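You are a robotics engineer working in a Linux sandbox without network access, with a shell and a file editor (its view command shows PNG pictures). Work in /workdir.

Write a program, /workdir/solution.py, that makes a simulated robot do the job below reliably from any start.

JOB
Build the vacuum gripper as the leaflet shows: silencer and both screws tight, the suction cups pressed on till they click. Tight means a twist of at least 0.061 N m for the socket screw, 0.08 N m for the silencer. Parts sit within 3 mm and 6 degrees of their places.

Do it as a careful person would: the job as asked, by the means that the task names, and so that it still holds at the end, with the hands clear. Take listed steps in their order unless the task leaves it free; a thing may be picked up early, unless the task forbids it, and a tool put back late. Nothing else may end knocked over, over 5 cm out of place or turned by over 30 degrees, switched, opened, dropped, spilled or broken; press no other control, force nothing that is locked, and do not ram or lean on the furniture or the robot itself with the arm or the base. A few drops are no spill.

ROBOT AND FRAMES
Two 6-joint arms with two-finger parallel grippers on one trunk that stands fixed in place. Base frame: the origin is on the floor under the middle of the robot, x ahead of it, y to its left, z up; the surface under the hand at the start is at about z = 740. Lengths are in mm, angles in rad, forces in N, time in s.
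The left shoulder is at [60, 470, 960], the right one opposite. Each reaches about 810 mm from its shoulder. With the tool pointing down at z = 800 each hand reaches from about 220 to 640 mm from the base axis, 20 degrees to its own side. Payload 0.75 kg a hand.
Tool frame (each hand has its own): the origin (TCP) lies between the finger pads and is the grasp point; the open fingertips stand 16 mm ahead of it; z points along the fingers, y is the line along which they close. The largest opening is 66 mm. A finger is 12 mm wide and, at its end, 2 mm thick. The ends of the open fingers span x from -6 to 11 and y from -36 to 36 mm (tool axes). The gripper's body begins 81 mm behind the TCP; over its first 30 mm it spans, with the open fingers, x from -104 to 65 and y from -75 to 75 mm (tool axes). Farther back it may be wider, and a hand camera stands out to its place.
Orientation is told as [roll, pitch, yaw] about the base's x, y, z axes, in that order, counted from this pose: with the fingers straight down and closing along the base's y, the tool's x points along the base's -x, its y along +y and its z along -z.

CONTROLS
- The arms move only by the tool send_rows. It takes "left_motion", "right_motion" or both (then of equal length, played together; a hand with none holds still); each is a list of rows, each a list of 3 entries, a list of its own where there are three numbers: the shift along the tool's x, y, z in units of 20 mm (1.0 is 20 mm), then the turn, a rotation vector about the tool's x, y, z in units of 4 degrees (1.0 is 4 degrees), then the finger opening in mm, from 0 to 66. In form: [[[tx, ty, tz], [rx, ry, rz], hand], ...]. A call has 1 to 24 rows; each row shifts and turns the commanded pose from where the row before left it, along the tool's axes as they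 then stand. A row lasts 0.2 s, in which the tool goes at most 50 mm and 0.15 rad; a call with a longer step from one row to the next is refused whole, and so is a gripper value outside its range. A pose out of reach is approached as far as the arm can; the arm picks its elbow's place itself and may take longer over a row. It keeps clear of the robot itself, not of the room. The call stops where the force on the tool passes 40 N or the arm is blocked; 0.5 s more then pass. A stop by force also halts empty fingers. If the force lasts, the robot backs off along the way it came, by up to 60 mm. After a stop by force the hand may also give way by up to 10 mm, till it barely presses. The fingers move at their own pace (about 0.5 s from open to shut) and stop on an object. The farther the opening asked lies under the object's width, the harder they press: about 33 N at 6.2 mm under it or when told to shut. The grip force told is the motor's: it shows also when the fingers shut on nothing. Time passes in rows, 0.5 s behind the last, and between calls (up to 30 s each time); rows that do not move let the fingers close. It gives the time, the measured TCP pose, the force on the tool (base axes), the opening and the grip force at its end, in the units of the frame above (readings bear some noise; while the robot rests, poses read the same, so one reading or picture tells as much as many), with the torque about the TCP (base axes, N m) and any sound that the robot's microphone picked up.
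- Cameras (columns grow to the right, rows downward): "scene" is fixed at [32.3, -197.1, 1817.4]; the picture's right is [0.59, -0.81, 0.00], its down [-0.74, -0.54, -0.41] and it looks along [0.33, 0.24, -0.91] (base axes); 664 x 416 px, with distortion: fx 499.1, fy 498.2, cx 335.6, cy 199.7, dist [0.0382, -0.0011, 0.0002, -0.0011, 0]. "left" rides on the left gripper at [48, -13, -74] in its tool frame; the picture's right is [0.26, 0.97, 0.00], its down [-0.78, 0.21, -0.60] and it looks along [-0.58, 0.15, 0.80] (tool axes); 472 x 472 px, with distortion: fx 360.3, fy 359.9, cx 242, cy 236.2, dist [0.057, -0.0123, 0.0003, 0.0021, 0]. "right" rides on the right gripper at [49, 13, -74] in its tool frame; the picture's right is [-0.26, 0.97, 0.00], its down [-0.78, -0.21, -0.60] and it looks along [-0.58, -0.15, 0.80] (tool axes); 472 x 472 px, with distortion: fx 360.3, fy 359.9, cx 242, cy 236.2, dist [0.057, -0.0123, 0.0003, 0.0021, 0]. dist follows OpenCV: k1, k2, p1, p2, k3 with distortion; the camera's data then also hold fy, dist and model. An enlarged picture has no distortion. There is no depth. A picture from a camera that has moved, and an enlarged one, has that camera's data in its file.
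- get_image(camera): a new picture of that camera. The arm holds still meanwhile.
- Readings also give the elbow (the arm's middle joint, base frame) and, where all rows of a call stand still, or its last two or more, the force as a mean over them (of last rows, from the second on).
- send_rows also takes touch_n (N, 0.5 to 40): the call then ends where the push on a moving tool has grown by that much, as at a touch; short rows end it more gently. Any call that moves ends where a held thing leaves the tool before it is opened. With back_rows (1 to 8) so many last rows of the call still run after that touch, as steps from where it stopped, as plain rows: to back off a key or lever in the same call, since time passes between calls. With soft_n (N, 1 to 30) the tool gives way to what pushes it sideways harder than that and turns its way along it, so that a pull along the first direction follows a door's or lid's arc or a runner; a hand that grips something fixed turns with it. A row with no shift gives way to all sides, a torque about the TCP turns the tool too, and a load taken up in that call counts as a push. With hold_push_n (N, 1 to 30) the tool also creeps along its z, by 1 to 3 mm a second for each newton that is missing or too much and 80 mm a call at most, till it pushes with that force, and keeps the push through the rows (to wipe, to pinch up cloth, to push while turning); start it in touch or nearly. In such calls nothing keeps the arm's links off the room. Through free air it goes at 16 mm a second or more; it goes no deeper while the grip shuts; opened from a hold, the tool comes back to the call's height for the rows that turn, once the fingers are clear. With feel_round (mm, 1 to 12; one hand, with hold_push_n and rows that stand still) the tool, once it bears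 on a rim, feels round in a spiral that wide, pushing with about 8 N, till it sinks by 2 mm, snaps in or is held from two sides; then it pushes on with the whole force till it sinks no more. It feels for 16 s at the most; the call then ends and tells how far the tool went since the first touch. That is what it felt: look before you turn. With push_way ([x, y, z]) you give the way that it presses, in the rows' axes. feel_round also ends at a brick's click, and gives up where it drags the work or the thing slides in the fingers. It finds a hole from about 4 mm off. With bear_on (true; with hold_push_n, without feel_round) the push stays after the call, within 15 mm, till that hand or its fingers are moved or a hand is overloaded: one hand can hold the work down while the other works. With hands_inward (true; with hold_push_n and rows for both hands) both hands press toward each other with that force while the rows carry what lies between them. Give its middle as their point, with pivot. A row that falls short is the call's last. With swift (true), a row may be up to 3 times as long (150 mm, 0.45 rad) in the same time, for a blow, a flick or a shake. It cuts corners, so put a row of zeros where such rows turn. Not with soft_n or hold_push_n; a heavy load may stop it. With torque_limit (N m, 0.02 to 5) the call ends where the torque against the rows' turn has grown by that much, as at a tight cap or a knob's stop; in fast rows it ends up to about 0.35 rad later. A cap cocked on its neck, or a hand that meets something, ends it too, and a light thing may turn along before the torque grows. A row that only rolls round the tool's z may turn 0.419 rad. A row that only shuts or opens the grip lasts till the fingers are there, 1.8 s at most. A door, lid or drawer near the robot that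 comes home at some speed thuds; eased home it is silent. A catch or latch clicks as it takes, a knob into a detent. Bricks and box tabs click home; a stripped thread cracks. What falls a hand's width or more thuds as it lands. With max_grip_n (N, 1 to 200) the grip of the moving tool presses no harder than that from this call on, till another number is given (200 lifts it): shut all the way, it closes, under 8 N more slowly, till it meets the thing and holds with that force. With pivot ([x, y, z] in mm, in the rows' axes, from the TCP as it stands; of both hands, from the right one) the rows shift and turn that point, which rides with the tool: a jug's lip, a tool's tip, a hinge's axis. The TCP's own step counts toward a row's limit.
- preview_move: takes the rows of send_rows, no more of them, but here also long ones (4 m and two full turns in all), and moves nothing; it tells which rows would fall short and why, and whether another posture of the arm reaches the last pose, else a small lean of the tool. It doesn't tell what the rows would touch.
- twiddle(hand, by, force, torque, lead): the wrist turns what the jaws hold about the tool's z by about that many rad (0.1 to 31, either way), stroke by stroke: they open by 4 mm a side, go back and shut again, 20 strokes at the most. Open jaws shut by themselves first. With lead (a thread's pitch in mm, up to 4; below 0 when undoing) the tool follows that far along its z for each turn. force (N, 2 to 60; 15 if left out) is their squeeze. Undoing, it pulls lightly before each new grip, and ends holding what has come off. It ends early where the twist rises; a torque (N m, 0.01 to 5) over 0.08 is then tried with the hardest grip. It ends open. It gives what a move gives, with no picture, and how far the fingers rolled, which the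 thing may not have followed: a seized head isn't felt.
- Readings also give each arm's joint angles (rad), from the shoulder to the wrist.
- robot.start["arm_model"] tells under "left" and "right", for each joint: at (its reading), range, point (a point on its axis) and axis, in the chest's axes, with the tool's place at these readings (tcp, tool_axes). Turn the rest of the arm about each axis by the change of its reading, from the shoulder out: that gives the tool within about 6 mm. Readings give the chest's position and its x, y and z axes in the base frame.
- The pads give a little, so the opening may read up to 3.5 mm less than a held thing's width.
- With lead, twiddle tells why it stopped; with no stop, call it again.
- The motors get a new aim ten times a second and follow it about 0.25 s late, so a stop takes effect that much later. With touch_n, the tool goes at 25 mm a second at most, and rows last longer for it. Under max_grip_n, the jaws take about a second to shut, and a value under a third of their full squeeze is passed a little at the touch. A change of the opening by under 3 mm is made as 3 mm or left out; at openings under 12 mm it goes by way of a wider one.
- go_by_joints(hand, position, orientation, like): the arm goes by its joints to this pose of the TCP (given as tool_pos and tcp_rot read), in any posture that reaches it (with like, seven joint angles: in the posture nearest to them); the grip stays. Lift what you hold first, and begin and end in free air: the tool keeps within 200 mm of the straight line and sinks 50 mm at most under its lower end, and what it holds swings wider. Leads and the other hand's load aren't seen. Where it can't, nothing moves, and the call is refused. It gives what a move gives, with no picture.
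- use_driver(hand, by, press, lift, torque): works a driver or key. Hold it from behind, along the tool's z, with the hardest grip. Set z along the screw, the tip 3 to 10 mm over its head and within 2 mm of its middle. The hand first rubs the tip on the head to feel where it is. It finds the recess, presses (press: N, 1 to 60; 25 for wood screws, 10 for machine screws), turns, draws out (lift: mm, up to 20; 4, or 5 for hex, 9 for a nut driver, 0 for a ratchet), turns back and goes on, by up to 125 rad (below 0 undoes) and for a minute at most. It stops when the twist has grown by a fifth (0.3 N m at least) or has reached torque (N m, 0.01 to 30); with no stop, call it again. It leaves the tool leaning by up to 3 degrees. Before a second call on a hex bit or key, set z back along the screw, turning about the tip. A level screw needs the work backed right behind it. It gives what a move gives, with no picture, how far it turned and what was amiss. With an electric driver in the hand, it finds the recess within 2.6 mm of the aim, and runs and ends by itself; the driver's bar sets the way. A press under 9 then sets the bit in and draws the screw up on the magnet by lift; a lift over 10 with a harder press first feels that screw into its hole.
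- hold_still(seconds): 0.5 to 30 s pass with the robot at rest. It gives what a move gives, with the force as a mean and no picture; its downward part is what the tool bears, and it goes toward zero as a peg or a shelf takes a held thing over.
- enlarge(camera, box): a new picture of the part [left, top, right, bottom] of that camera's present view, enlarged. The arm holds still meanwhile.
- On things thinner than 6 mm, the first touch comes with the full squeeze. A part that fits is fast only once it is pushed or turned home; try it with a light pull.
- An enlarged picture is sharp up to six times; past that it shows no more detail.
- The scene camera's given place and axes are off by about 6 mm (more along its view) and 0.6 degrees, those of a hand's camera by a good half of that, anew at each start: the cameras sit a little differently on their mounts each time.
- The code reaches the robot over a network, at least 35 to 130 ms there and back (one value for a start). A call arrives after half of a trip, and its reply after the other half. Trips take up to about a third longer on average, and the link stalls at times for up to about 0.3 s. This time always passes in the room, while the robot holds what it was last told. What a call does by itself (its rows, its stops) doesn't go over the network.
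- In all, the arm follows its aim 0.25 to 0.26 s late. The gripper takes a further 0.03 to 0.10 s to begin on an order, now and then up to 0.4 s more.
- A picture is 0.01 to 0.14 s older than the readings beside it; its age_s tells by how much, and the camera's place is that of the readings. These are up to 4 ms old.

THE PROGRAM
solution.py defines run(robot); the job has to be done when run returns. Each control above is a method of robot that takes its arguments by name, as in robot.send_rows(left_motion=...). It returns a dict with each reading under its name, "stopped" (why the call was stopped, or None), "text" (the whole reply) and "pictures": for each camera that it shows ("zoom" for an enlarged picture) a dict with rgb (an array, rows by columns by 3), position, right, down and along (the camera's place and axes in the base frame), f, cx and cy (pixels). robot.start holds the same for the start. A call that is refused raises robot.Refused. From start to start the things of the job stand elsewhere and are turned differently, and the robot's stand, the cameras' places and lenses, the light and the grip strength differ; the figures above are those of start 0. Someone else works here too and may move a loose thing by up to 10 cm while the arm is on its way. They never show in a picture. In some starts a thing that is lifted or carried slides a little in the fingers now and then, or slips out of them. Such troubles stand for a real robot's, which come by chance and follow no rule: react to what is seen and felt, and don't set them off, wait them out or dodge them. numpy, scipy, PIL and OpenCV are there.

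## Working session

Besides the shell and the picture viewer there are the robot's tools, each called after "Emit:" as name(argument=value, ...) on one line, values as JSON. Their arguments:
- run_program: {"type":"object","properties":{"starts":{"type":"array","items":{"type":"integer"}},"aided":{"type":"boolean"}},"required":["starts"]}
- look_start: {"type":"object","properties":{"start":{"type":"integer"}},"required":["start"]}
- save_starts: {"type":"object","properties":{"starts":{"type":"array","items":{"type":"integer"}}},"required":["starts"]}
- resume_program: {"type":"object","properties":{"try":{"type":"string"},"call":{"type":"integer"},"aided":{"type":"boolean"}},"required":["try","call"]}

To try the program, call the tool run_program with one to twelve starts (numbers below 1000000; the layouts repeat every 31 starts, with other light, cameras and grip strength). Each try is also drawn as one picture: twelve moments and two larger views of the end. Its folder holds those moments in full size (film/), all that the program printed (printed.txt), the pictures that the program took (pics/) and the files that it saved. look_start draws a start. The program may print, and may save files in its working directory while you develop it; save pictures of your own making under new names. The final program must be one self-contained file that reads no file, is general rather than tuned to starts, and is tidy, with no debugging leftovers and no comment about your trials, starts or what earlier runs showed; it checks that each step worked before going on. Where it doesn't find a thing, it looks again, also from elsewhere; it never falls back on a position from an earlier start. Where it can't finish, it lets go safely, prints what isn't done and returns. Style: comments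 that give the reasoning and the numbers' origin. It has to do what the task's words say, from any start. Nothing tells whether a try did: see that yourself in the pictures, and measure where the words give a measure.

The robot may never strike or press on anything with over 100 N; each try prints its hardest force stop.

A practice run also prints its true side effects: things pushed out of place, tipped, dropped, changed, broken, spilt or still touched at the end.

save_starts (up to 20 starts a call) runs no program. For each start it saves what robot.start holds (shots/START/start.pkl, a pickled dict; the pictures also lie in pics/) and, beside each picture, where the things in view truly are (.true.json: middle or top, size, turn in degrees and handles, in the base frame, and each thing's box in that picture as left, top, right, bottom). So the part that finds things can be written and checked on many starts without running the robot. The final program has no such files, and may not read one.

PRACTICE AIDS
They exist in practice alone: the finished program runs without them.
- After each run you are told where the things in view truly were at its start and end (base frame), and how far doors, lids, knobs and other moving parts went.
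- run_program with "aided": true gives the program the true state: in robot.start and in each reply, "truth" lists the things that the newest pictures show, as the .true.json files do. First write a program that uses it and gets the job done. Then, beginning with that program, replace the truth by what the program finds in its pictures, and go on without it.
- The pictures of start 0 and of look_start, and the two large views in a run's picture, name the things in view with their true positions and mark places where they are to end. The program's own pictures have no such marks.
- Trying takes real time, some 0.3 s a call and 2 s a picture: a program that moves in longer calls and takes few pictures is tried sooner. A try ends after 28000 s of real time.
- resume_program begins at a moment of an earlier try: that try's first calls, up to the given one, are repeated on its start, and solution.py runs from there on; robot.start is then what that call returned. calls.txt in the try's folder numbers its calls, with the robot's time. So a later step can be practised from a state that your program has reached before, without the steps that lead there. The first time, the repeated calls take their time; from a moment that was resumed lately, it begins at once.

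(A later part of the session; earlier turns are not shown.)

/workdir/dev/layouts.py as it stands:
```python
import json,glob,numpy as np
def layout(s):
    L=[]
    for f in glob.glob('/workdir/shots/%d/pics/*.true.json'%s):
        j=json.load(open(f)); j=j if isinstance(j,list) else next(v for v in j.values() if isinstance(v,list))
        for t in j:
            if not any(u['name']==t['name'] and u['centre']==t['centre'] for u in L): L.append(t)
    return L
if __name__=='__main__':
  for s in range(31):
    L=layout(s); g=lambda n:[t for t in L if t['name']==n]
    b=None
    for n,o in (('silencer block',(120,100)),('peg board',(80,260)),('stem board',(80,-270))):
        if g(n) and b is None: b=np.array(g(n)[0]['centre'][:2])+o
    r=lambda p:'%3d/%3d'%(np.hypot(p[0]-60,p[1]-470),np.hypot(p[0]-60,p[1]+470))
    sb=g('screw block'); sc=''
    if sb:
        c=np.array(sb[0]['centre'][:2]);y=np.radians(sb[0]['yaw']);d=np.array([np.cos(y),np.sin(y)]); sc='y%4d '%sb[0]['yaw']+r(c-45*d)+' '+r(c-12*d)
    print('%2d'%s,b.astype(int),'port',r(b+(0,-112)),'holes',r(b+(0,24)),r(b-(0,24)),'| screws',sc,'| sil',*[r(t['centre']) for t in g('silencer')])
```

```bash
cd /workdir && cat src/60_plan.py
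```

```text
# ---------------------------------------------------------------------------------------------
# Choosing an arm and a grasp. The body stands at the edge of both arms' reach, so the hand often
# has to lean; some parts must be set down on the way and taken up anew.
# ---------------------------------------------------------------------------------------------

PAD_X = sum(TIP_X) / 2  # the middle of the fingers
STAND_OFF = 45.0        # how far the hand stands back from a part, and how far it lifts one
FULL_STRETCH = 593.0    # beyond this the elbow is too straight for fine moves
RELAY_COST = 4.0
# The robot's platform and shoulders, with the margin that the robot itself keeps from them.
TRUNK = Kind("trunk", None, [box(0, 0, 186, 700, 0, 833)]
             + [cylinder(*shoulder(hand)[:2], radius, 0, top) for hand in SIDE
                for radius, top in ((108, 900), (90, 1000))])


def lattice(xs, ys, zs, spacing=18):
    axes = [np.linspace(low, high, int((high - low) / spacing) + 2) for low, high in (xs, ys, zs)]
    return list(itertools.product(*axes))


@functools.lru_cache(None)
def hand_points(opening):
    """Points all over the hand, in the tool's axes: fingers, rail, both cameras, wrist."""
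    points = (lattice((-30, 18), (-75, 75), (-95, -78)) + lattice((47, 64), (-21, 21), (-91, -75))
              + lattice((-105, -55), (-24, 24), (-140, -98), 30)
              + lattice((-25, 25), (-25, 25), (-225, -115), 30))
    for up in (0, 4, 9, 15, 22, 30, 39, 48, 58, 69, 85):
        d = min(up, 69)
        for flare, y in ((FLARE, SPLAY * d), (0.21, 0.9 + 0.3 * d)):
            xs = np.linspace(TIP_X[0] - flare * d, TIP_X[1] + flare * d, int(flare * d / 5) + 2)
            points += [(x, side * (opening / 2 + y), TIP - up) for x in xs for side in (1, -1)]
    return np.array(points)


def backed(tool, by=STAND_OFF):
    """The hand comes and goes halfway between along its fingers and straight down."""
    return shifted(tool, by * unit(UP - tool[:3, 2]))


class Grasp:
    """A way to hold a part: a spot of it lies between the fingers, depth behind their tips.

    The open fingers leave room in all. A grasp that is not sturdy only serves to shift the part.
    """

    def __init__(self, spot, heading, tilt, width, depth=0.0, aside=0.0, room=16, cost=0.0, sturdy=True):
        turn = tool_turn(heading, tilt)
        pad = (PAD_X + aside * np.sin(2 * tilt), 0, TIP - depth)
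        self.tool = frame(turn, spot - turn @ pad)  # in the part's axes
        self.width, self.opening, self.cost, self.sturdy = width, width + room, cost, sturdy

    def is_firm(self, arm):
        """Whether the opening is that of the part; pads and rubber give a little."""
        return 0.6 * self.width < arm.opening < self.width + 3


TILTS = np.radians(np.arange(-144, 145, 8))


def round_grasps(kind, height, width, **options):
    """Grasps of a round part at each tilt at which no collar of it is in the way."""
    pad = [(x, width / 2 + SPLAY * depth, TIP - depth) for depth in np.arange(-1, 40, 1.5)
           for x in np.linspace(TIP_X[0] - FLARE * depth - 1, TIP_X[1] + FLARE * depth + 1, 20)]
    grasps = [Grasp(UP * height, 0, tilt, width, **options) for tilt in TILTS]
    return [grasp for grasp in grasps if Thing(kind, inverse(grasp.tool)).distances(pad).min() > -0.7]


def keeper_grasps():
    """By the spine, or less firmly by a crossbar; the fingertips stay above its underside."""
    grasps = []
    for tilt in TILTS[abs(TILTS) < 1.3]:
        z = 1.5 + 5 * abs(np.sin(tilt))
        grasps += [Grasp((12 * np.sin(tilt), 0, z), 0, tilt, 30)]
        grasps += [Grasp((x, -24 * np.sign(tilt + 0.01), z), np.pi / 2, tilt, 26, cost=2.0)
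                   for x in (52, -52)]
    return [grasp for grasp in grasps if Thing(KEEPER, inverse(grasp.tool)).distances(
        hand_points(grasp.opening)).min() > 2]


# Leaning fingers reach a part that lies low on the mat with their lower corners only.
LOW = dict(depth=4, aside=-2)
# A part that stands close behind the body is taken by its very top, with barely open fingers.
CRAMPED = dict(depth=2.5, aside=2.5, room=7, cost=4, sturdy=False)
GRASPS = {
    SILENCER: (round_grasps(SILENCER, 28, 19, depth=8) + round_grasps(SILENCER, 28, 19, cost=2, **LOW)
               + round_grasps(SILENCER, 35, 19, **CRAMPED)),
    STEM: (round_grasps(STEM, 31, 12.5, depth=8) + round_grasps(STEM, 31, 12.5, cost=2, **LOW)
           + round_grasps(STEM, 38, 12.5, cost=4, **LOW) + round_grasps(STEM, 7, 11.7, cost=5, **LOW)
           + round_grasps(STEM, 39, 12.5, **CRAMPED)),
    KEEPER: keeper_grasps(),
    SCREW: (round_grasps(SCREW, 35.5, 8.5, depth=4.5)
            + round_grasps(SCREW, 35.5, 8.5, depth=1.7, aside=-2, cost=5)),
    CUP: (round_grasps(CUP, 17, 30, depth=9) + round_grasps(CUP, 19, 30, cost=4, **LOW)
          + round_grasps(CUP, 27, 31, **CRAMPED)),
}


def posture_cost(hand, tool, limit=FULL_STRETCH):
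    """Grows as the arm nears its full stretch or its wrist gets straight; endless out of reach."""
    reach = stretch(hand, tool)
    if not 170 < reach < limit:
        return np.inf
    q = backward(hand, tool)
    if (q < JOINT_LOW).any() or (q > JOINT_HIGH).any():
        return np.inf
    strains = np.maximum([(reach - 545) / 35, (reach - 583) / 6, (0.65 - q[4]) / 0.25], 0)
    return strains @ strains + 0.2 * q[3]**2 + 0.04 * q[5]**2


def gaps(arm, tool, points, things):
    """The least distance of some points, in the tool's axes, from the table and from each thing."""
    # Far from the fingertips the hand's place is less sure.
    doubt = 0.03 * np.maximum(np.linalg.norm(points, axis=1) - 30, 0)
    points = apply(tool, points)
    # The robot keeps clear of itself by its readings, which are off.
    as_read = tool @ inverse(forward(arm.hand, backward(arm.hand, tool) - arm.offsets))
    things = things + [Thing(TRUNK, as_read), Thing(TRUNK, frame(place=(-15, 0, -15)))]
    near = [thing for thing in things if thing.distances(points[::17]).min() < 70]
    return np.array([(points[:, 2] - TABLE - doubt).min()]
                    + [(thing.distances(points) - doubt).min() for thing in near])


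def best_reach(arm, hold, opening, part, things):
    """The cost and the tool's pose for the best turn, about a part's axis, of a hold on it."""
    spins = np.arange(0, 2 * np.pi, np.pi if part.kind is KEEPER else np.pi / 16)
    tools = [part.pose @ frame(about_z(spin)) @ hold for spin in spins]
    ways = [(posture_cost(arm.hand, tool) + 0.75 * angle_between(tool[:3, 2], -UP) ** 2, tool)
            for tool in tools if abs(tool[2, 1]) < 0.15 and tool[2, 2] < -0.25]
    best = np.inf, None
    for cost, tool in sorted(ways, key=first):
        if cost >= best[0]:
            break
        ends = backed(tool), raised(tool, STAND_OFF)
        if any(np.isinf(posture_cost(arm.hand, end, FULL_STRETCH + 4)) for end in ends):
            continue
        steps = [share * (inverse(tool) @ end)[:3, 3] for end in ends for share in (0.4, 1)]
        swept = np.concatenate([hand_points(opening) + step for step in [0] + steps])
        best = min(best, (cost + crowding(gaps(arm, tool, swept, things)), tool), key=first)
    return best


def crowding(clear):
    """A cost that grows as these gaps narrow."""
    if clear.min() < 0.3:
        return np.inf
    return (1.5 * np.maximum(1 - clear / 14, 0) ** 2 + np.maximum(1 - clear / 4, 0)).sum()


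class Station:
    """A place that a part is taken from or brought to."""

    def __init__(self, part, things, is_seat=False):
        @functools.cache
        def reach(arm, grasp):
            if is_seat and not grasp.sturdy:
                return np.inf, None
            return best_reach(arm, grasp.tool, grasp.opening, part, things)

        self.part, self.reach = part, reach


class Move:
    """The cheapest way to carry a part between two stations in one grasp."""

    def __init__(self, arms, source, goal):
        self.part, self.goal, self.cost = source.part, goal.part, np.inf
        for grasp, arm in itertools.product(GRASPS[self.part.kind], arms):
            cost = grasp.cost
            for station in (source, goal):
                cost += station.reach(arm, grasp)[0] if cost < self.cost else 0
            if cost < self.cost:
                self.cost, self.arm, self.grasp = cost, arm, grasp
                self.pick, self.put = source.reach(arm, grasp)[1], goal.reach(arm, grasp)[1]

    def aim_at(self, bench, goals):
        """Choose anew among some goals, the first ones first, with the part as it now sits in the hand."""
        hold, least = inverse(self.arm.held.pose), np.inf
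        for goal in goals:
            cost, put = best_reach(self.arm, hold, self.grasp.opening, goal, bench.besides(goal))
            if cost < least - 2:
                least, self.goal, self.put = cost, goal, put
        if np.isinf(least):
            raise Trouble(f"the {self.part.kind.name} sits askew in the fingers")


def free_places(bench, radius, count):
    """Places on the bare mat with room around them, the nearest to the body first."""
    room = CELL * ndimage.distance_transform_edt(np.pad(bench.mat > 0, 1))[1:-1:10, 1:-1:10]
    places = np.c_[PLAN[::10, ::10][room > radius], np.full((room > radius).sum(), TABLE + 4)]
    places = places[np.min([thing.distances(places) for thing in bench.things], 0) > radius + 12]
    chosen = []
    for place in sorted(places, key=lambda place: length(place[:2] - bench.body.pose[:2, 3] * (0.8, 0.5))):
        if place[0] > 250 and len(chosen) < count and all(length(place - other) > 55 for other in chosen):
            chosen.append(place)
    return chosen


def standing_stops(bench, kind):
    """A part as it might be set down the right way up. A screw stands only in one of its holes."""
    if kind is SCREW:
        return [seat for seat in bench.free_seats(SCREW) if bench.besides(seat) == bench.things]
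    if kind is KEEPER:
        return [Thing(kind, frame(about_z(yaw), (*place[:2], TABLE)))
                for place in free_places(bench, 70, 10) for yaw in np.arange(0, np.pi, np.pi / 6)]
    return [Thing(kind, kind.resting(0, 0, place, TABLE)) for place in free_places(bench, 30, 10)]


def lying_stops(bench, kind):
    """A round part as it might be laid on its side, to be taken up anew from another direction."""
    tilts = [] if kind is KEEPER else kind.rests[np.sin(kind.rests) > 0.5]
    return [Thing(kind, kind.resting(tilt, yaw, place, TABLE)) for tilt in tilts
            for place in free_places(bench, 45, 6) for yaw in np.arange(0, 2 * np.pi, np.pi / 6)]


def best_way(arms, source, goal, stages, enough):
    """The whole cost and the first move of the best way with at most one stop from each stage."""
    move = Move(arms, source, goal)
    best = move.cost, move
    for stage, stops in reversed(list(enumerate(stages))):
        for stop in stops:
            if best[0] < enough + RELAY_COST * (len(stages) - stage):
                break
            move = Move(arms, source, stop)
            if move.cost + RELAY_COST < best[0]:
                rest, _ = best_way(arms, stop, goal, stages[stage + 1:], enough)
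                best = min(best, (move.cost + RELAY_COST + rest, move), key=first)
    return best


def next_move(arms, bench, seats):
    """The move that brings a loose part to one of these free seats, or on its way there."""
    kind = seats[0].kind
    if not bench.loose(kind):
        raise Trouble(f"no {kind.name} is to be seen")
    sources, goals = ([Station(part, bench.besides(part), parts is seats) for part in parts]
                      for parts in (bench.loose(kind), seats))
    hardship = {station: Move(arms, station, station).cost / 2 for station in sources + goals}
    costs = [[min(Move(arms, source, goal).cost, 20) for goal in goals] for source in sources]
    pairs = [(sources[i], goals[j]) for i, j in zip(*linear_sum_assignment(costs))]
    # The hardest seat comes first, while the fewest parts are in the way.
    for source, goal in sorted(pairs, key=lambda pair: -hardship[pair[1]]):
        least = hardship[source] + hardship[goal]
        if np.isinf(least):
            continue
        is_upright = source.part.pose[2, 2] > 0.9 and kind is not SCREW
        stages = [[Station(stop, bench.besides(source.part)) for stop in stops(bench, kind)]
                  for stops in (lying_stops, standing_stops)[int(is_upright):]]
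        cost, move = best_way(arms, source, goal, stages, least + 3)
        if np.isfinite(cost):
            trace_move(move, cost, seats)  #DEV
            return move
    raise Trouble(f"there is no way to bring a {kind.name} to its place")
```

```bash
cd /workdir && cat dev/tplan.py && cat dev/x_full.py && cat src/80_job.py
```

```text
# tplan.py [-v] layouts: plan the whole job on benches built from the true places
exec(open('/workdir/dev/off.py').read()); sys.path.insert(0,'/workdir/dev')
from layouts import layout
ref=loadck('027_start4/ck_j_57.pkl')
def truebench(s,off=(5,0)):
    L=layout(s); g=lambda n:[t for t in L if t['name']==n]; rng=np.random.default_rng(s)
    p=next(np.array(g(n)[0]['centre'][:2])+o for n,o in (('silencer block',(125,100)),('peg board',(85,260)),('stem board',(85,-270))) if g(n))+off
    b=Bench(frame(about_z(-np.pi/2),(*p,BODY_TOP))); P=lambda t,z:frame(about_z(np.radians(t['yaw'])),(*np.add(t['centre'][:2],off),z))
    d=p-ref.bench.body.pose[:2,3]; b.others=[Thing(LEAFLET,shifted(ref.bench.loose(LEAFLET)[0].pose,(*d,0)))]
    b.mat=np.float32((PLAN[...,0]>p[0]-200)&(abs(PLAN[...,1]-p[1])<650))*2-1
    for t in L:
        n=t['name']; k={'brass stem':STEM,'suction cup':CUP,'silencer':SILENCER}.get(n)
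        if k: b.others.append(Thing(k,k.resting(np.radians(t['tilt']),rng.uniform(0,7),np.add(t['centre'][:2],off),TABLE) if t['tilt']>45 else P(t,t['centre'][2]-k.height/2)))
        for k in BOARDS:
            if k.name==n: b.others.append(Thing(k,P(t,TABLE)))
        if n=='keeper': b.others+=[Thing(KEEPER,P(t,752)),Thing(KEEPER_REST,P(t,TABLE))]
        if n=='screw block' or n=='hex driver' and not g('screw block'): B=P(t,TABLE) if n=='screw block' else P(t,744)@inverse(DRIVER_IN_BLOCK); b.others+=[Thing(SCREW_BLOCK,B),Thing(DRIVER,B@DRIVER_IN_BLOCK)]+[Thing(SCREW,B@h) for h in SCREWS_IN_BLOCK]
    return b
class Done(Exception): pass
def park(*a): raise Done
if __name__=='__main__':
  V='-v' in sys.argv; _tm=trace_move; _log=log
  def trace_move(m,cost,seats):
    if V: _tm(m,cost,seats)
    else: print('%s%s%.0f%s'%(m.part.kind.name[:2],m.arm.hand[0].upper(),m.cost,'' if m.goal in seats else '>'),end=' ')
  def log(*a): _log(*a) if V else print('T'+a[1][0].upper()+a[2][6:9]+'/'+a[2].split()[-1],end=' ')
  for s in [int(a) for a in sys.argv[1:] if a!='-v']:
    b=truebench(s); t0=time.time(); print('%2d'%s,end=' ')
    for k in SEATINGS:
        for _ in range(12):
            seats=b.free_seats(k)
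            if not seats: break
            try: m=next_move(ref.arms,b,seats)
            except Trouble as e: print('!!'+('none' if 'to be seen' in str(e) else 'NOWAY'),k.name[:3],end=' '); b.fitted+=seats; break
            b.picked_up(m.part); (b.fitted.append if m.goal in seats else b.put_down)(m.goal)
        for p in b.fitted:
            if p.kind is k and k in THREADS:
                try: tighten(ref.arms,b,p)
                except Done: p.pose=raised(p.pose,-THREADS[k].depth)
                except Trouble as e: print('!!',e,end=' ')
    print('%.0fs'%(time.time()-t0),flush=True)
_run = run
def run(robot):
    robot = spy(robot)
    try:
        if 'STATE' in globals():
            job = restore(robot); DEV['first'] = 1
            for a in job.arms: a.reply = robot.robot.start
            job.work()
        else: _run(robot)
    except Exception:
        import traceback; log(traceback.format_exc()); print('CRASH')
    log('END')
# ---------------------------------------------------------------------------------------------
# The job
# ---------------------------------------------------------------------------------------------


class Job:
    def __init__(self, robot):
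        self.arms = left, right = [Arm(robot, hand) for hand in SIDE]
        left.other, right.other = right, left
        self.bench = None
        self.tight = []
        self.surveys = 0
        self.unsure = False  # whether things may have moved since the last look around

    def get_bearings(self):
        views = []
        self.arms[1].swing([parked("right")], rest=0)
        for arm in self.arms:
            own = survey(arm)
            arm.swing([parked(arm.hand)], rest=0)
            balance_on_table(arm, own)
            views += own
        self.bench = Bench(toward_ejector(calibrate(self.arms, views), views))
        self.bench.map_out(views)
        self.unsure = any(self.bench.missing(kind) for kind in SEATINGS)

    def look_around(self):
        """Map the bench anew, each time from other places."""
        self.surveys += 1
        views = []
        for arm in self.arms:
            park(arm, self.bench)
        for arm in self.arms:
            arm.grip = OPEN
            views += survey(arm, aside=0.15 * np.sin(2 * self.surveys))
            for pose in calibration_poses(arm, self.bench.body.pose):
                arm.swing([pose])
                views.append(arm.look())
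            arm.swing([parked(arm.hand)], rest=0)
        self.bench.map_out(views)
        self.unsure = False

    def step(self):
        """Do the next thing in the leaflet's order; tell whether there was one."""
        bench = self.bench
        for kind in SEATINGS:
            if seats := bench.free_seats(kind):
                if self.unsure or not bench.loose(kind):
                    self.look_around()
                move = next_move(self.arms, bench, seats)
                carry(bench, move, move.goal in seats)
                return True
            for part in bench.fitted:
                if part.kind is kind and kind in THREADS and part not in self.tight:
                    tighten(self.arms, bench, part)
                    self.tight.append(part)
                    return True
        return False

    def back_off(self):
        """Open a hand that is down among the things, and draw it out."""
        for arm in self.arms:
            if arm.held or arm.pose[2, 3] < 900:
                arm.held = None
                arm.set_grip(max(arm.grip, min(arm.opening + 14, OPEN)))
                arm.line(backed(arm.pose))

    def work(self):
        """Take step after step, for as long as one in several gets the job further."""
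        in_vain = 0
        while in_vain < 10:
            done = len(self.bench.fitted) + len(self.tight)
            try:
                trace_step(self)  #DEV
                if not self.step():
                    return
            except Moved as trouble:
                log('TROUBLE', trouble)  #DEV
                self.unsure = any(self.bench.missing(kind) for kind in SEATINGS)
            except Trouble as trouble:
                log('TROUBLE', trouble)  #DEV
                self.unsure = True
                self.back_off()
            in_vain = 0 if len(self.bench.fitted) + len(self.tight) > done else in_vain + 1


def run(robot):
    job = Job(robot)
    job.get_bearings()
    job.work()
    for arm in job.arms:
        park(arm, job.bench)
```

```bash
cd /workdir && cat src/70_handle.py src/75_tighten.py
```

```text
# ---------------------------------------------------------------------------------------------
# Fetching a part
# ---------------------------------------------------------------------------------------------


class Moved(Trouble):
    """Things are no longer where they were seen."""


def climb(hand, pose, height):
    """Poses straight up from this one, drawn in toward the shoulder only where the reach ends."""
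    poses, limit = [pose], max(stretch(hand, pose), 575)
    while pose[2, 3] < height - 1:
        pose = raised(pose, min(height - pose[2, 3], 40))
        while stretch(hand, pose) > limit + 4:
            wrist = apply(pose, -HAND * UP)
            pose = shifted(pose, 2 * unit((shoulder(hand) - wrist) * (1, 1, 0)))
        poses.append(pose)
    return poses


def travel(arm, bench, target, rest=1):
    """Go up, over and down to a pose in the open, at the lowest height that leaves room."""
    points = hand_points(round(max(arm.grip, arm.opening)))
    if arm.held:
        points = np.r_[points, apply(arm.held.pose, np.concatenate(arm.held.kind.hulls())[::5])]

    def risk(height):
        up, down = climb(arm.hand, arm.pose, height), climb(arm.hand, target, height)[::-1]
        ends = [backward(arm.hand, pose) for pose in (up[-1], down[0])]
        room = min(gaps(arm, forward(arm.hand, q), points, bench.things).min() for q in np.linspace(*ends, 25))
        return max(35 - room, 0) + height / 100, [up, down[:1], down]

    _, legs = min(map(risk, (TABLE, 880, 930, 990, HIGH)), key=first)
    arm.swing(*[leg for leg in legs if len(leg) > 1 or leg is legs[1]], rest=rest)


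def park(arm, bench):
    if length(arm.pose[:3, 3] - parked(arm.hand)[:3, 3]) > 30:
        travel(arm, bench, parked(arm.hand), rest=0)


def sight(part, view, covers):
    """The pose of a resting part as a close picture has it, or None if it is not about there."""
    kind = part.kind
    seen = inverse(view.camera) @ part.pose
    outline = part.outline(seen, covers)
    if len(outline) < 0.25 * len(kind.outline(seen)):
        return None if is_gone(part, [view]) else part.pose
    seen = best_shift(view, kind.plane(view), view.fingers, outline, seen, 7)
    found = Thing(kind, view.camera @ seen)
    reaches = (5, 3, 2, 1, 0.6) if kind is KEEPER else (2, 1.2, 0.6)
    fit = fit_resting(found, [view], reaches, (3, 3, 3), covers)
    score = 1 if kind is SCREW else likeness(found, [view])
    if kind is not KEEPER:
        # A small part's size tells its distance poorly; its height is known better than that.
        ray, doubt = unit(found.middle - view.camera[:3, 3]), np.array([4, 4, 1.2])
        slide = (part.middle - found.middle) @ (ray / doubt**2) / length(ray / doubt) ** 2
        found.pose = shifted(found.pose, slide * ray)
    log('sight', found.middle - part.middle, fit.x, fit.count, '%.2f %.2f' % (fit.share, score), true_of(kind, found.middle))  #DEV
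    if fit.share > 0.4 and score > 0.5 and length(found.middle - part.middle) < 9:
        return found.pose
    return None


def close_look(arm, part):
    return arm.look() if part.kind is KEEPER else arm.look(part.middle, 32)


def pick(bench, move):
    arm, part = move.arm, move.part
    hold = inverse(move.pick) @ part.pose
    park(arm.other, bench)
    arm.grip = move.grasp.opening
    travel(arm, bench, backed(move.pick))
    close = close_look(arm, part)
    if bench.take_stock([arm.look()]):
        raise Moved("something has been moved")
    pose = sight(part, close, bench.besides(part))
    if pose is not None:
        part.pose, move.pick = pose, pose @ inverse(hold)
    elif all(length(part.middle - place) > 6 for place in bench.doubted):
        # If the next look around finds it here again, that outweighs one close picture.
        bench.doubted.append(part.middle)
        bench.others.remove(part)
        raise Moved(f"the {part.kind.name} is not where it was seen")
    arm.settle(backed(move.pick), 2.0, 3.0)
    arm.line(move.pick)
    arm.settle(move.pick, 0.7, 0.8)
    log('at grasp', apply(inverse(arm.pose), move.pick[:3, 3]))  #DEV
    if length((arm.pose - move.pick)[:3, 3]) > 3.5:
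        raise Trouble(f"the hand did not get to the {part.kind.name}")
    arm.set_grip(0)
    log('width', arm.opening, arm.read('gripper_force'), apply(inverse(arm.pose), move.pick[:3, 3]))  #DEV
    if not move.grasp.is_firm(arm):
        raise Trouble(f"the fingers missed the {part.kind.name}")
    # The fingers have centred the part between them and squared it with their faces.
    miss = inverse(arm.pose) @ move.pick
    arm.held = Thing(part.kind, frame(about_y(miss[0, 2]), miss[:3, 3] * (1, 0, 1)) @ hold)
    bench.picked_up(part)
    arm.line(raised(arm.pose, STAND_OFF))


def check_hold(arm, view):
    """Correct the held part's pose: it can slide between the pads and swivel about their normal."""
    kind, pad = arm.held.kind, np.array([PAD_X, 0, TIP - 6])
    # A cup's bellows are squeezed oval.
    squeezed = frame(np.diag([1, min(arm.opening / 27.8, 1) if kind is CUP else 1, 1]))
    tool, in_camera, plane = view.tool @ squeezed, inverse(arm.mount) @ squeezed, kind.plane(view)

    def slipped(hold, x):
        return frame(turn_by(x[3:]), pad + x[:3]) @ shifted(hold, -pad)

    def refined(hold, slide, swivel):
        fit, _ = fit_part(kind, [view], lambda x: tool @ slipped(hold, x),
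                          (slide, 0.3, slide, 0.005, swivel, 0.005), (4, 2.5, 1.5, 0.8))
        return fit, slipped(hold, fit.x)

    def swivelled(angle):
        seen = in_camera @ slipped(arm.held.pose, np.array([0, 0, 0, 0, angle, 0]))
        seen = best_shift(view, plane, view.fingers, kind.outline(seen), seen, 14, in_camera[:3, ::2].T)
        return refined(np.linalg.inv(in_camera) @ seen, 2.0, 0.1)

    fit, hold = refined(arm.held.pose, 0.7, 0.02)
    trace_hold(arm, view, fit, hold)  #DEV
    if fit.share < 0.8:
        rival, pose = max(map(swivelled, np.arange(-1.6, 1.7, 0.2)),
                          key=lambda find: find[0].count * find[0].share ** 3)
        trace_hold(arm, view, rival, pose)  #DEV
        # Mostly the part sits as it was taken, so another pose has to be clearly better.
        if rival.share > max(0.65, fit.share + 0.15) and rival.count > fit.count + 10:
            fit, hold = rival, pose
    if fit.share > 0.5:
        arm.held.pose = hold


def look_at_held(move):
    """Make sure that the part is still held; tell whether it sits about as it did."""
    arm, before = move.arm, move.arm.held.pose
    if not move.grasp.is_firm(arm):
        raise Trouble(f"the {move.part.kind.name} has slipped out of the fingers")
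    middle = None if move.part.kind is KEEPER else apply(arm.pose, arm.held.middle)
    check_hold(arm, arm.look(middle, 30))
    slip = inverse(before) @ arm.held.pose
    return length(slip[:3, 3]) < 4 and length(turn_vector(slip[:3, :3])) < 0.1


def seeming_shift(bench, view):
    """How far off its place the body seems from this posture; aiming there cancels the arm's error."""
    top, held = next((part for part in bench.fitted if part.kind is KEEPER), bench.body), view.arm.held
    covers = bench.besides(top) + ([Thing(held.kind, view.tool @ held.pose)] if held else [])
    fit, _ = fit_part(top.kind, [view], lambda x: shifted(top.pose, x), (1, 1, 0.5), (4, 2, 1), covers)
    log('body', fit.x, fit.count, '%.2f' % fit.share)  #DEV
    return fit.x * (fit.count > 25 and fit.share > 0.55)


def holding_at(arm, goal, near):
    """The tool pose, close to near, that has the held part at goal."""
    held = near @ arm.held.pose
    if arm.held.kind is KEEPER:
        turn = goal[:3, :3] @ about_z(np.pi * (goal[:3, 0] @ held[:3, 0] < 0))
    else:
        turn = turn_onto(held[:3, 2], goal[:3, 2]) @ held[:3, :3]
    return frame(turn, goal[:3, 3]) @ inverse(arm.held.pose)


def bring_over(bench, move, height):
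    """Carry the held part to that height above its goal, and allow for how it has slipped."""
    for _ in range(3):
        travel(move.arm, bench, raised(holding_at(move.arm, move.goal.pose, move.put), height))
        if look_at_held(move):
            return
        move.aim_at(bench, [move.goal])
    raise Trouble(f"the {move.part.kind.name} keeps slipping in the fingers")


def let_go(move):
    arm = move.arm
    arm.relax()
    arm.held = None
    arm.set_grip(move.grasp.opening)
    arm.line(backed(arm.pose))


def set_down(bench, move):
    """Lower the held part until something bears it, and let go of it."""
    bring_over(bench, move, 25)
    arm = move.arm
    tool = holding_at(arm, move.goal.pose, arm.pose)
    sink(arm, hover(arm, tool), 6, [2])
    place = (arm.pose @ arm.held.pose)[:2, 3]
    let_go(move)
    return Thing(move.part.kind, frame(move.goal.pose[:3, :3], (*place, move.goal.pose[2, 3])))


# ---------------------------------------------------------------------------------------------
# Fitting a part
# ---------------------------------------------------------------------------------------------

# Where else to try when a part meets the rim: two rings about the aim.
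SEARCH = [np.zeros(3)] + [radius * about_z(2 * np.pi * i / count)[:, 0]
                          for radius, count in ((1.3, 5), (2.6, 9)) for i in range(0, 2 * count, 2)]


def hover(arm, tool, sideways=0.5):
    """Come to rest just above a pose; return the pose at its height straight below the tool."""
    arm.line(raised(tool, 3.5), pace=10)
    arm.settle(raised(tool, 3.5), sideways, 1.5)
    trace_hover(arm, tool)  #DEV
    return raised(arm.pose, tool[2, 3] - arm.pose[2, 3])


def sink(arm, mouth, depth, forces):
    """Lower the tool from a pose in small steps, pushing harder where it sticks; return how far."""
    sunk, clicks = -3.0, arm.held.kind is CUP and len(forces) > 1
    arm.sounds = ""
    for force in forces:
        if force > 10 and sunk < 3:
            break  # on a rim, a hard push would only tip the part over in the fingers
        while True:
            before, step = sunk, 2.5 if sunk < 4 else 6
            arm.press(raised(mouth, -min(max(sunk, 0) + step, depth + 1)), force)
            sunk = mouth[2, 3] - arm.pose[2, 3]
            log('  sink', force, arm.pose[:3, 3] - mouth[:3, 3], arm.read('contact_force'), arm.opening)  #DEV
            is_stuck = sunk < before + 0.8
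            if "snap" in arm.sounds if clicks else sunk > depth - (0.12 * depth + 0.5 if is_stuck else 0.5):
                return sunk
            if is_stuck:
                break
    return sunk


def is_seated(bench, arm, part):
    """Look whether a part that was just let go of stays in its seat; in doubt, look from elsewhere."""
    if sight(part, close_look(arm, part), bench.things) is not None:
        return True
    views = []
    for pose in list(calibration_poses(arm, bench.body.pose))[:3]:
        travel(arm, bench, pose)
        views.append(arm.look(part.middle, 90))
    log('second look', likeness(part, views))  #DEV
    return likeness(part, views) > 0.5


def insert(bench, move):
    """Put the held part in its seat and let go of it."""
    arm, kind = move.arm, move.part.kind
    seating = SEATINGS[kind]
    for tried, offset in enumerate(SEARCH):
        if tried % 2 == 0:
            bring_over(bench, move, seating.lies + 22)
            goal = shifted(move.goal.pose, seeming_shift(bench, arm.look()))
            aim = raised(holding_at(arm, goal, arm.pose), seating.lies)
        sunk = sink(arm, hover(arm, shifted(aim, offset)), seating.release, seating.forces)
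        if "snap" in arm.sounds if kind is CUP else sunk > 0.55 * seating.release:
            break
    else:
        raise Trouble(f"the {kind.name} did not go in")
    let_go(move)
    # A screw hardly shows against the keeper; the fingers feel for it when they come to turn it.
    if kind is not SCREW and not is_seated(bench, arm, Thing(kind, goal)):
        raise Trouble(f"the {kind.name} did not stay in its place")
    return move.goal


def carry(bench, move, to_seat):
    """Pick a part up and bring it to its goal; if it will not go there, put it down again."""
    def deliver(fits):
        in_hole = kind is SCREW and move.goal.pose[2, 2] > 0.9
        part = insert(bench, move) if fits or in_hole else set_down(bench, move)
        (bench.fitted.append if fits else bench.put_down)(part)

    arm, kind = move.arm, move.part.kind
    try:
        pick(bench, move)
        deliver(to_seat)
    except Trouble as trouble:
        if not isinstance(trouble, Moved):
            move.grasp.cost += 1.0  # so that the next try differs
        if arm.held and move.grasp.is_firm(arm):
            log('PUT BACK', trouble)  #DEV
            arm.line(raised(arm.pose, 30))
            look_at_held(move)
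            move.aim_at(bench, [move.part] + standing_stops(bench, kind) + lying_stops(bench, kind))
            deliver(False)
        raise


# ---------------------------------------------------------------------------------------------
# Tightening with the fingers, as the leaflet shows no tool
# ---------------------------------------------------------------------------------------------


class Thread:
    """A threaded part: how far it screws in and by how many turns, its head's width, how high
    above its foot the fingertips go, and the twist in N m that it is to bear."""

    def __init__(self, depth, turns, width, tips, twist):
        self.depth, self.turns, self.width, self.tips, self.twist = depth, turns, width, tips, twist


THREADS = {SILENCER: Thread(3.0, 3, 19, 32, 0.08), SCREW: Thread(4.8, 6, 8.5, 33, 0.061)}


class Turning:
    """A way for a hand to turn a part, in strokes from -half to +half, clockwise from above.

    An upright hand only rolls. One that has to lean in order to reach would climb off the head that
    way, so the whole arm swings it round the part's axis.
    """

    def __init__(self, arm, part, lean, half):
        self.arm, self.thread, self.lean, self.half = arm, THREADS[part.kind], lean, half
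        self.rolls = lean < 0.07
        self.opening = self.thread.width + 7
        self.spot = apply(part.pose, UP * (self.thread.tips - self.thread.depth))
        self.angle = 0.0

    def pose(self, angle):
        """The tool's pose, with the lower corners of its fingertips level with the spot."""
        heading = bearing(self.spot - shoulder(self.arm.hand))
        if self.rolls:
            turn, x = tool_turn(heading, self.lean) @ about_z(angle), 0.5
        else:
            turn, x = tool_turn(heading - angle, self.lean), min(PAD_X + 8 * self.lean, TIP_X[1] - 2)
        return frame(turn, self.spot + UP * (TIP_X[1] - x) * np.sin(self.lean) - turn @ (x, 0, TIP))

    def cost(self, things):
        """Fewer strokes and less lean are better."""
        poses = [self.pose(angle) for angle in np.linspace(-self.half, self.half, 7)]
        cost = max(posture_cost(self.arm.hand, pose) for pose in poses)
        if np.isfinite(cost):
            cost += max(crowding(gaps(self.arm, pose, hand_points(self.opening), things)) for pose in poses)
        return cost + 8 * self.lean + 3 / self.half

    def take_hold(self, angle):
        """Let go, turn back to that angle and grip; tell whether the part is between the fingers."""
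        arm, tool = self.arm, self.pose(angle)
        arm.set_grip(self.opening)
        if self.rolls:
            arm.roll(turn_vector(arm.pose[:3, :3].T @ tool[:3, :3])[2])
        miss = apply(arm.pose, UP * TIP) - apply(tool, UP * TIP)
        if not self.rolls or length(miss[:2]) > 2.4 or abs(miss[2]) > 0.2 * self.thread.width:
            arm.press(hover(arm, tool, 0.9), 1.5)
            if self.rolls:
                arm.relax()
        arm.set_grip(0)
        self.angle = angle
        log('  took', apply(inverse(tool), apply(arm.pose, UP * TIP)) - UP * TIP, arm.opening)  #DEV
        return self.holds

    @property
    def holds(self):
        return 0.6 * self.thread.width < self.arm.opening < self.thread.width + 3

    def turn(self, by):
        """Turn on with the fingers shut, and return the twist at the end."""
        if self.rolls:
            self.arm.roll(by)
        else:
            angles = self.angle + np.linspace(0, by, int(by / 0.13) + 2)[1:]
            self.arm.follow([backward(self.arm.hand, self.pose(angle)) for angle in angles], force=2.0)
        self.angle += by
        return self.arm.twist

    def stroke(self, steps):
        """Take a new hold and turn by these angles: the twist after each, or None if the hold failed."""
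        try:
            if self.take_hold(-sum(steps) / 2):
                twists = np.array([self.turn(step) for step in steps])
                if self.holds:
                    return twists
        except Stopped:
            pass
        self.arm.set_grip(self.opening)
        self.arm.line(raised(self.arm.pose, 8))
        return None


def tighten(arms, bench, part):
    """Turn a part stroke by stroke until the fingers slip on it with more than the asked twist."""
    things = [thing for thing in bench.besides(part) if thing.kind is not KEEPER or part.kind is SILENCER]
    ways = [Turning(arm, part, lean, half) for arm in arms for lean in np.arange(0, 0.75, 0.02)
            for half in ((1.2, 0.6) if lean < 0.07 else (0.65, 0.45))]
    cost, turning = min(((way.cost(things), way) for way in ways), key=first)
    if np.isinf(cost):
        raise Trouble(f"the {part.kind.name} is out of reach")
    arm, thread = turning.arm, turning.thread
    log('tighten', arm.hand, 'lean %.2f half %.2f cost %.1f' % (turning.lean, turning.half, cost))  #DEV
    park(arm.other, bench)
    arm.grip = turning.opening
    travel(arm, bench, backed(turning.pose(0), 35))
    turning.spot += seeming_shift(bench, arm.look())
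    arm.line(raised(turning.pose(0), 8))

    # The twist on a slipping head waxes and wanes every eighth of a turn, so a test spans that in
    # small steps. The first test, on the loose part, tells the wrist's own friction.
    test, idle = [0.1] * 9, None
    turns, passed, missed = 0.0, 0, 0
    while passed < 2:
        steps = test if idle is None or turns > thread.turns else [2 * turning.half]
        twists = turning.stroke(steps)
        missed = missed + 1 if twists is None else 0
        if missed > 3 and idle is None:
            bench.fitted.remove(part)
            raise Trouble(f"the {part.kind.name} is not in its hole")
        if missed > 3 or turns > thread.turns + 3:
            raise Trouble(f"the {part.kind.name} does not get tight")
        if twists is not None:
            turns += sum(steps) / (2 * np.pi)
            idle = twists.mean() if idle is None else idle
            # A reading is off by about 0.02 N m, so the three highest are taken together.
            passed += steps is test and np.sort(twists)[-3:].mean() - idle > thread.twist
        trace_stroke(turning, part, turns, twists, idle)  #DEV
    arm.set_grip(turning.opening)
    arm.line(backed(arm.pose, 35))
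    part.pose = raised(part.pose, -thread.depth)
```

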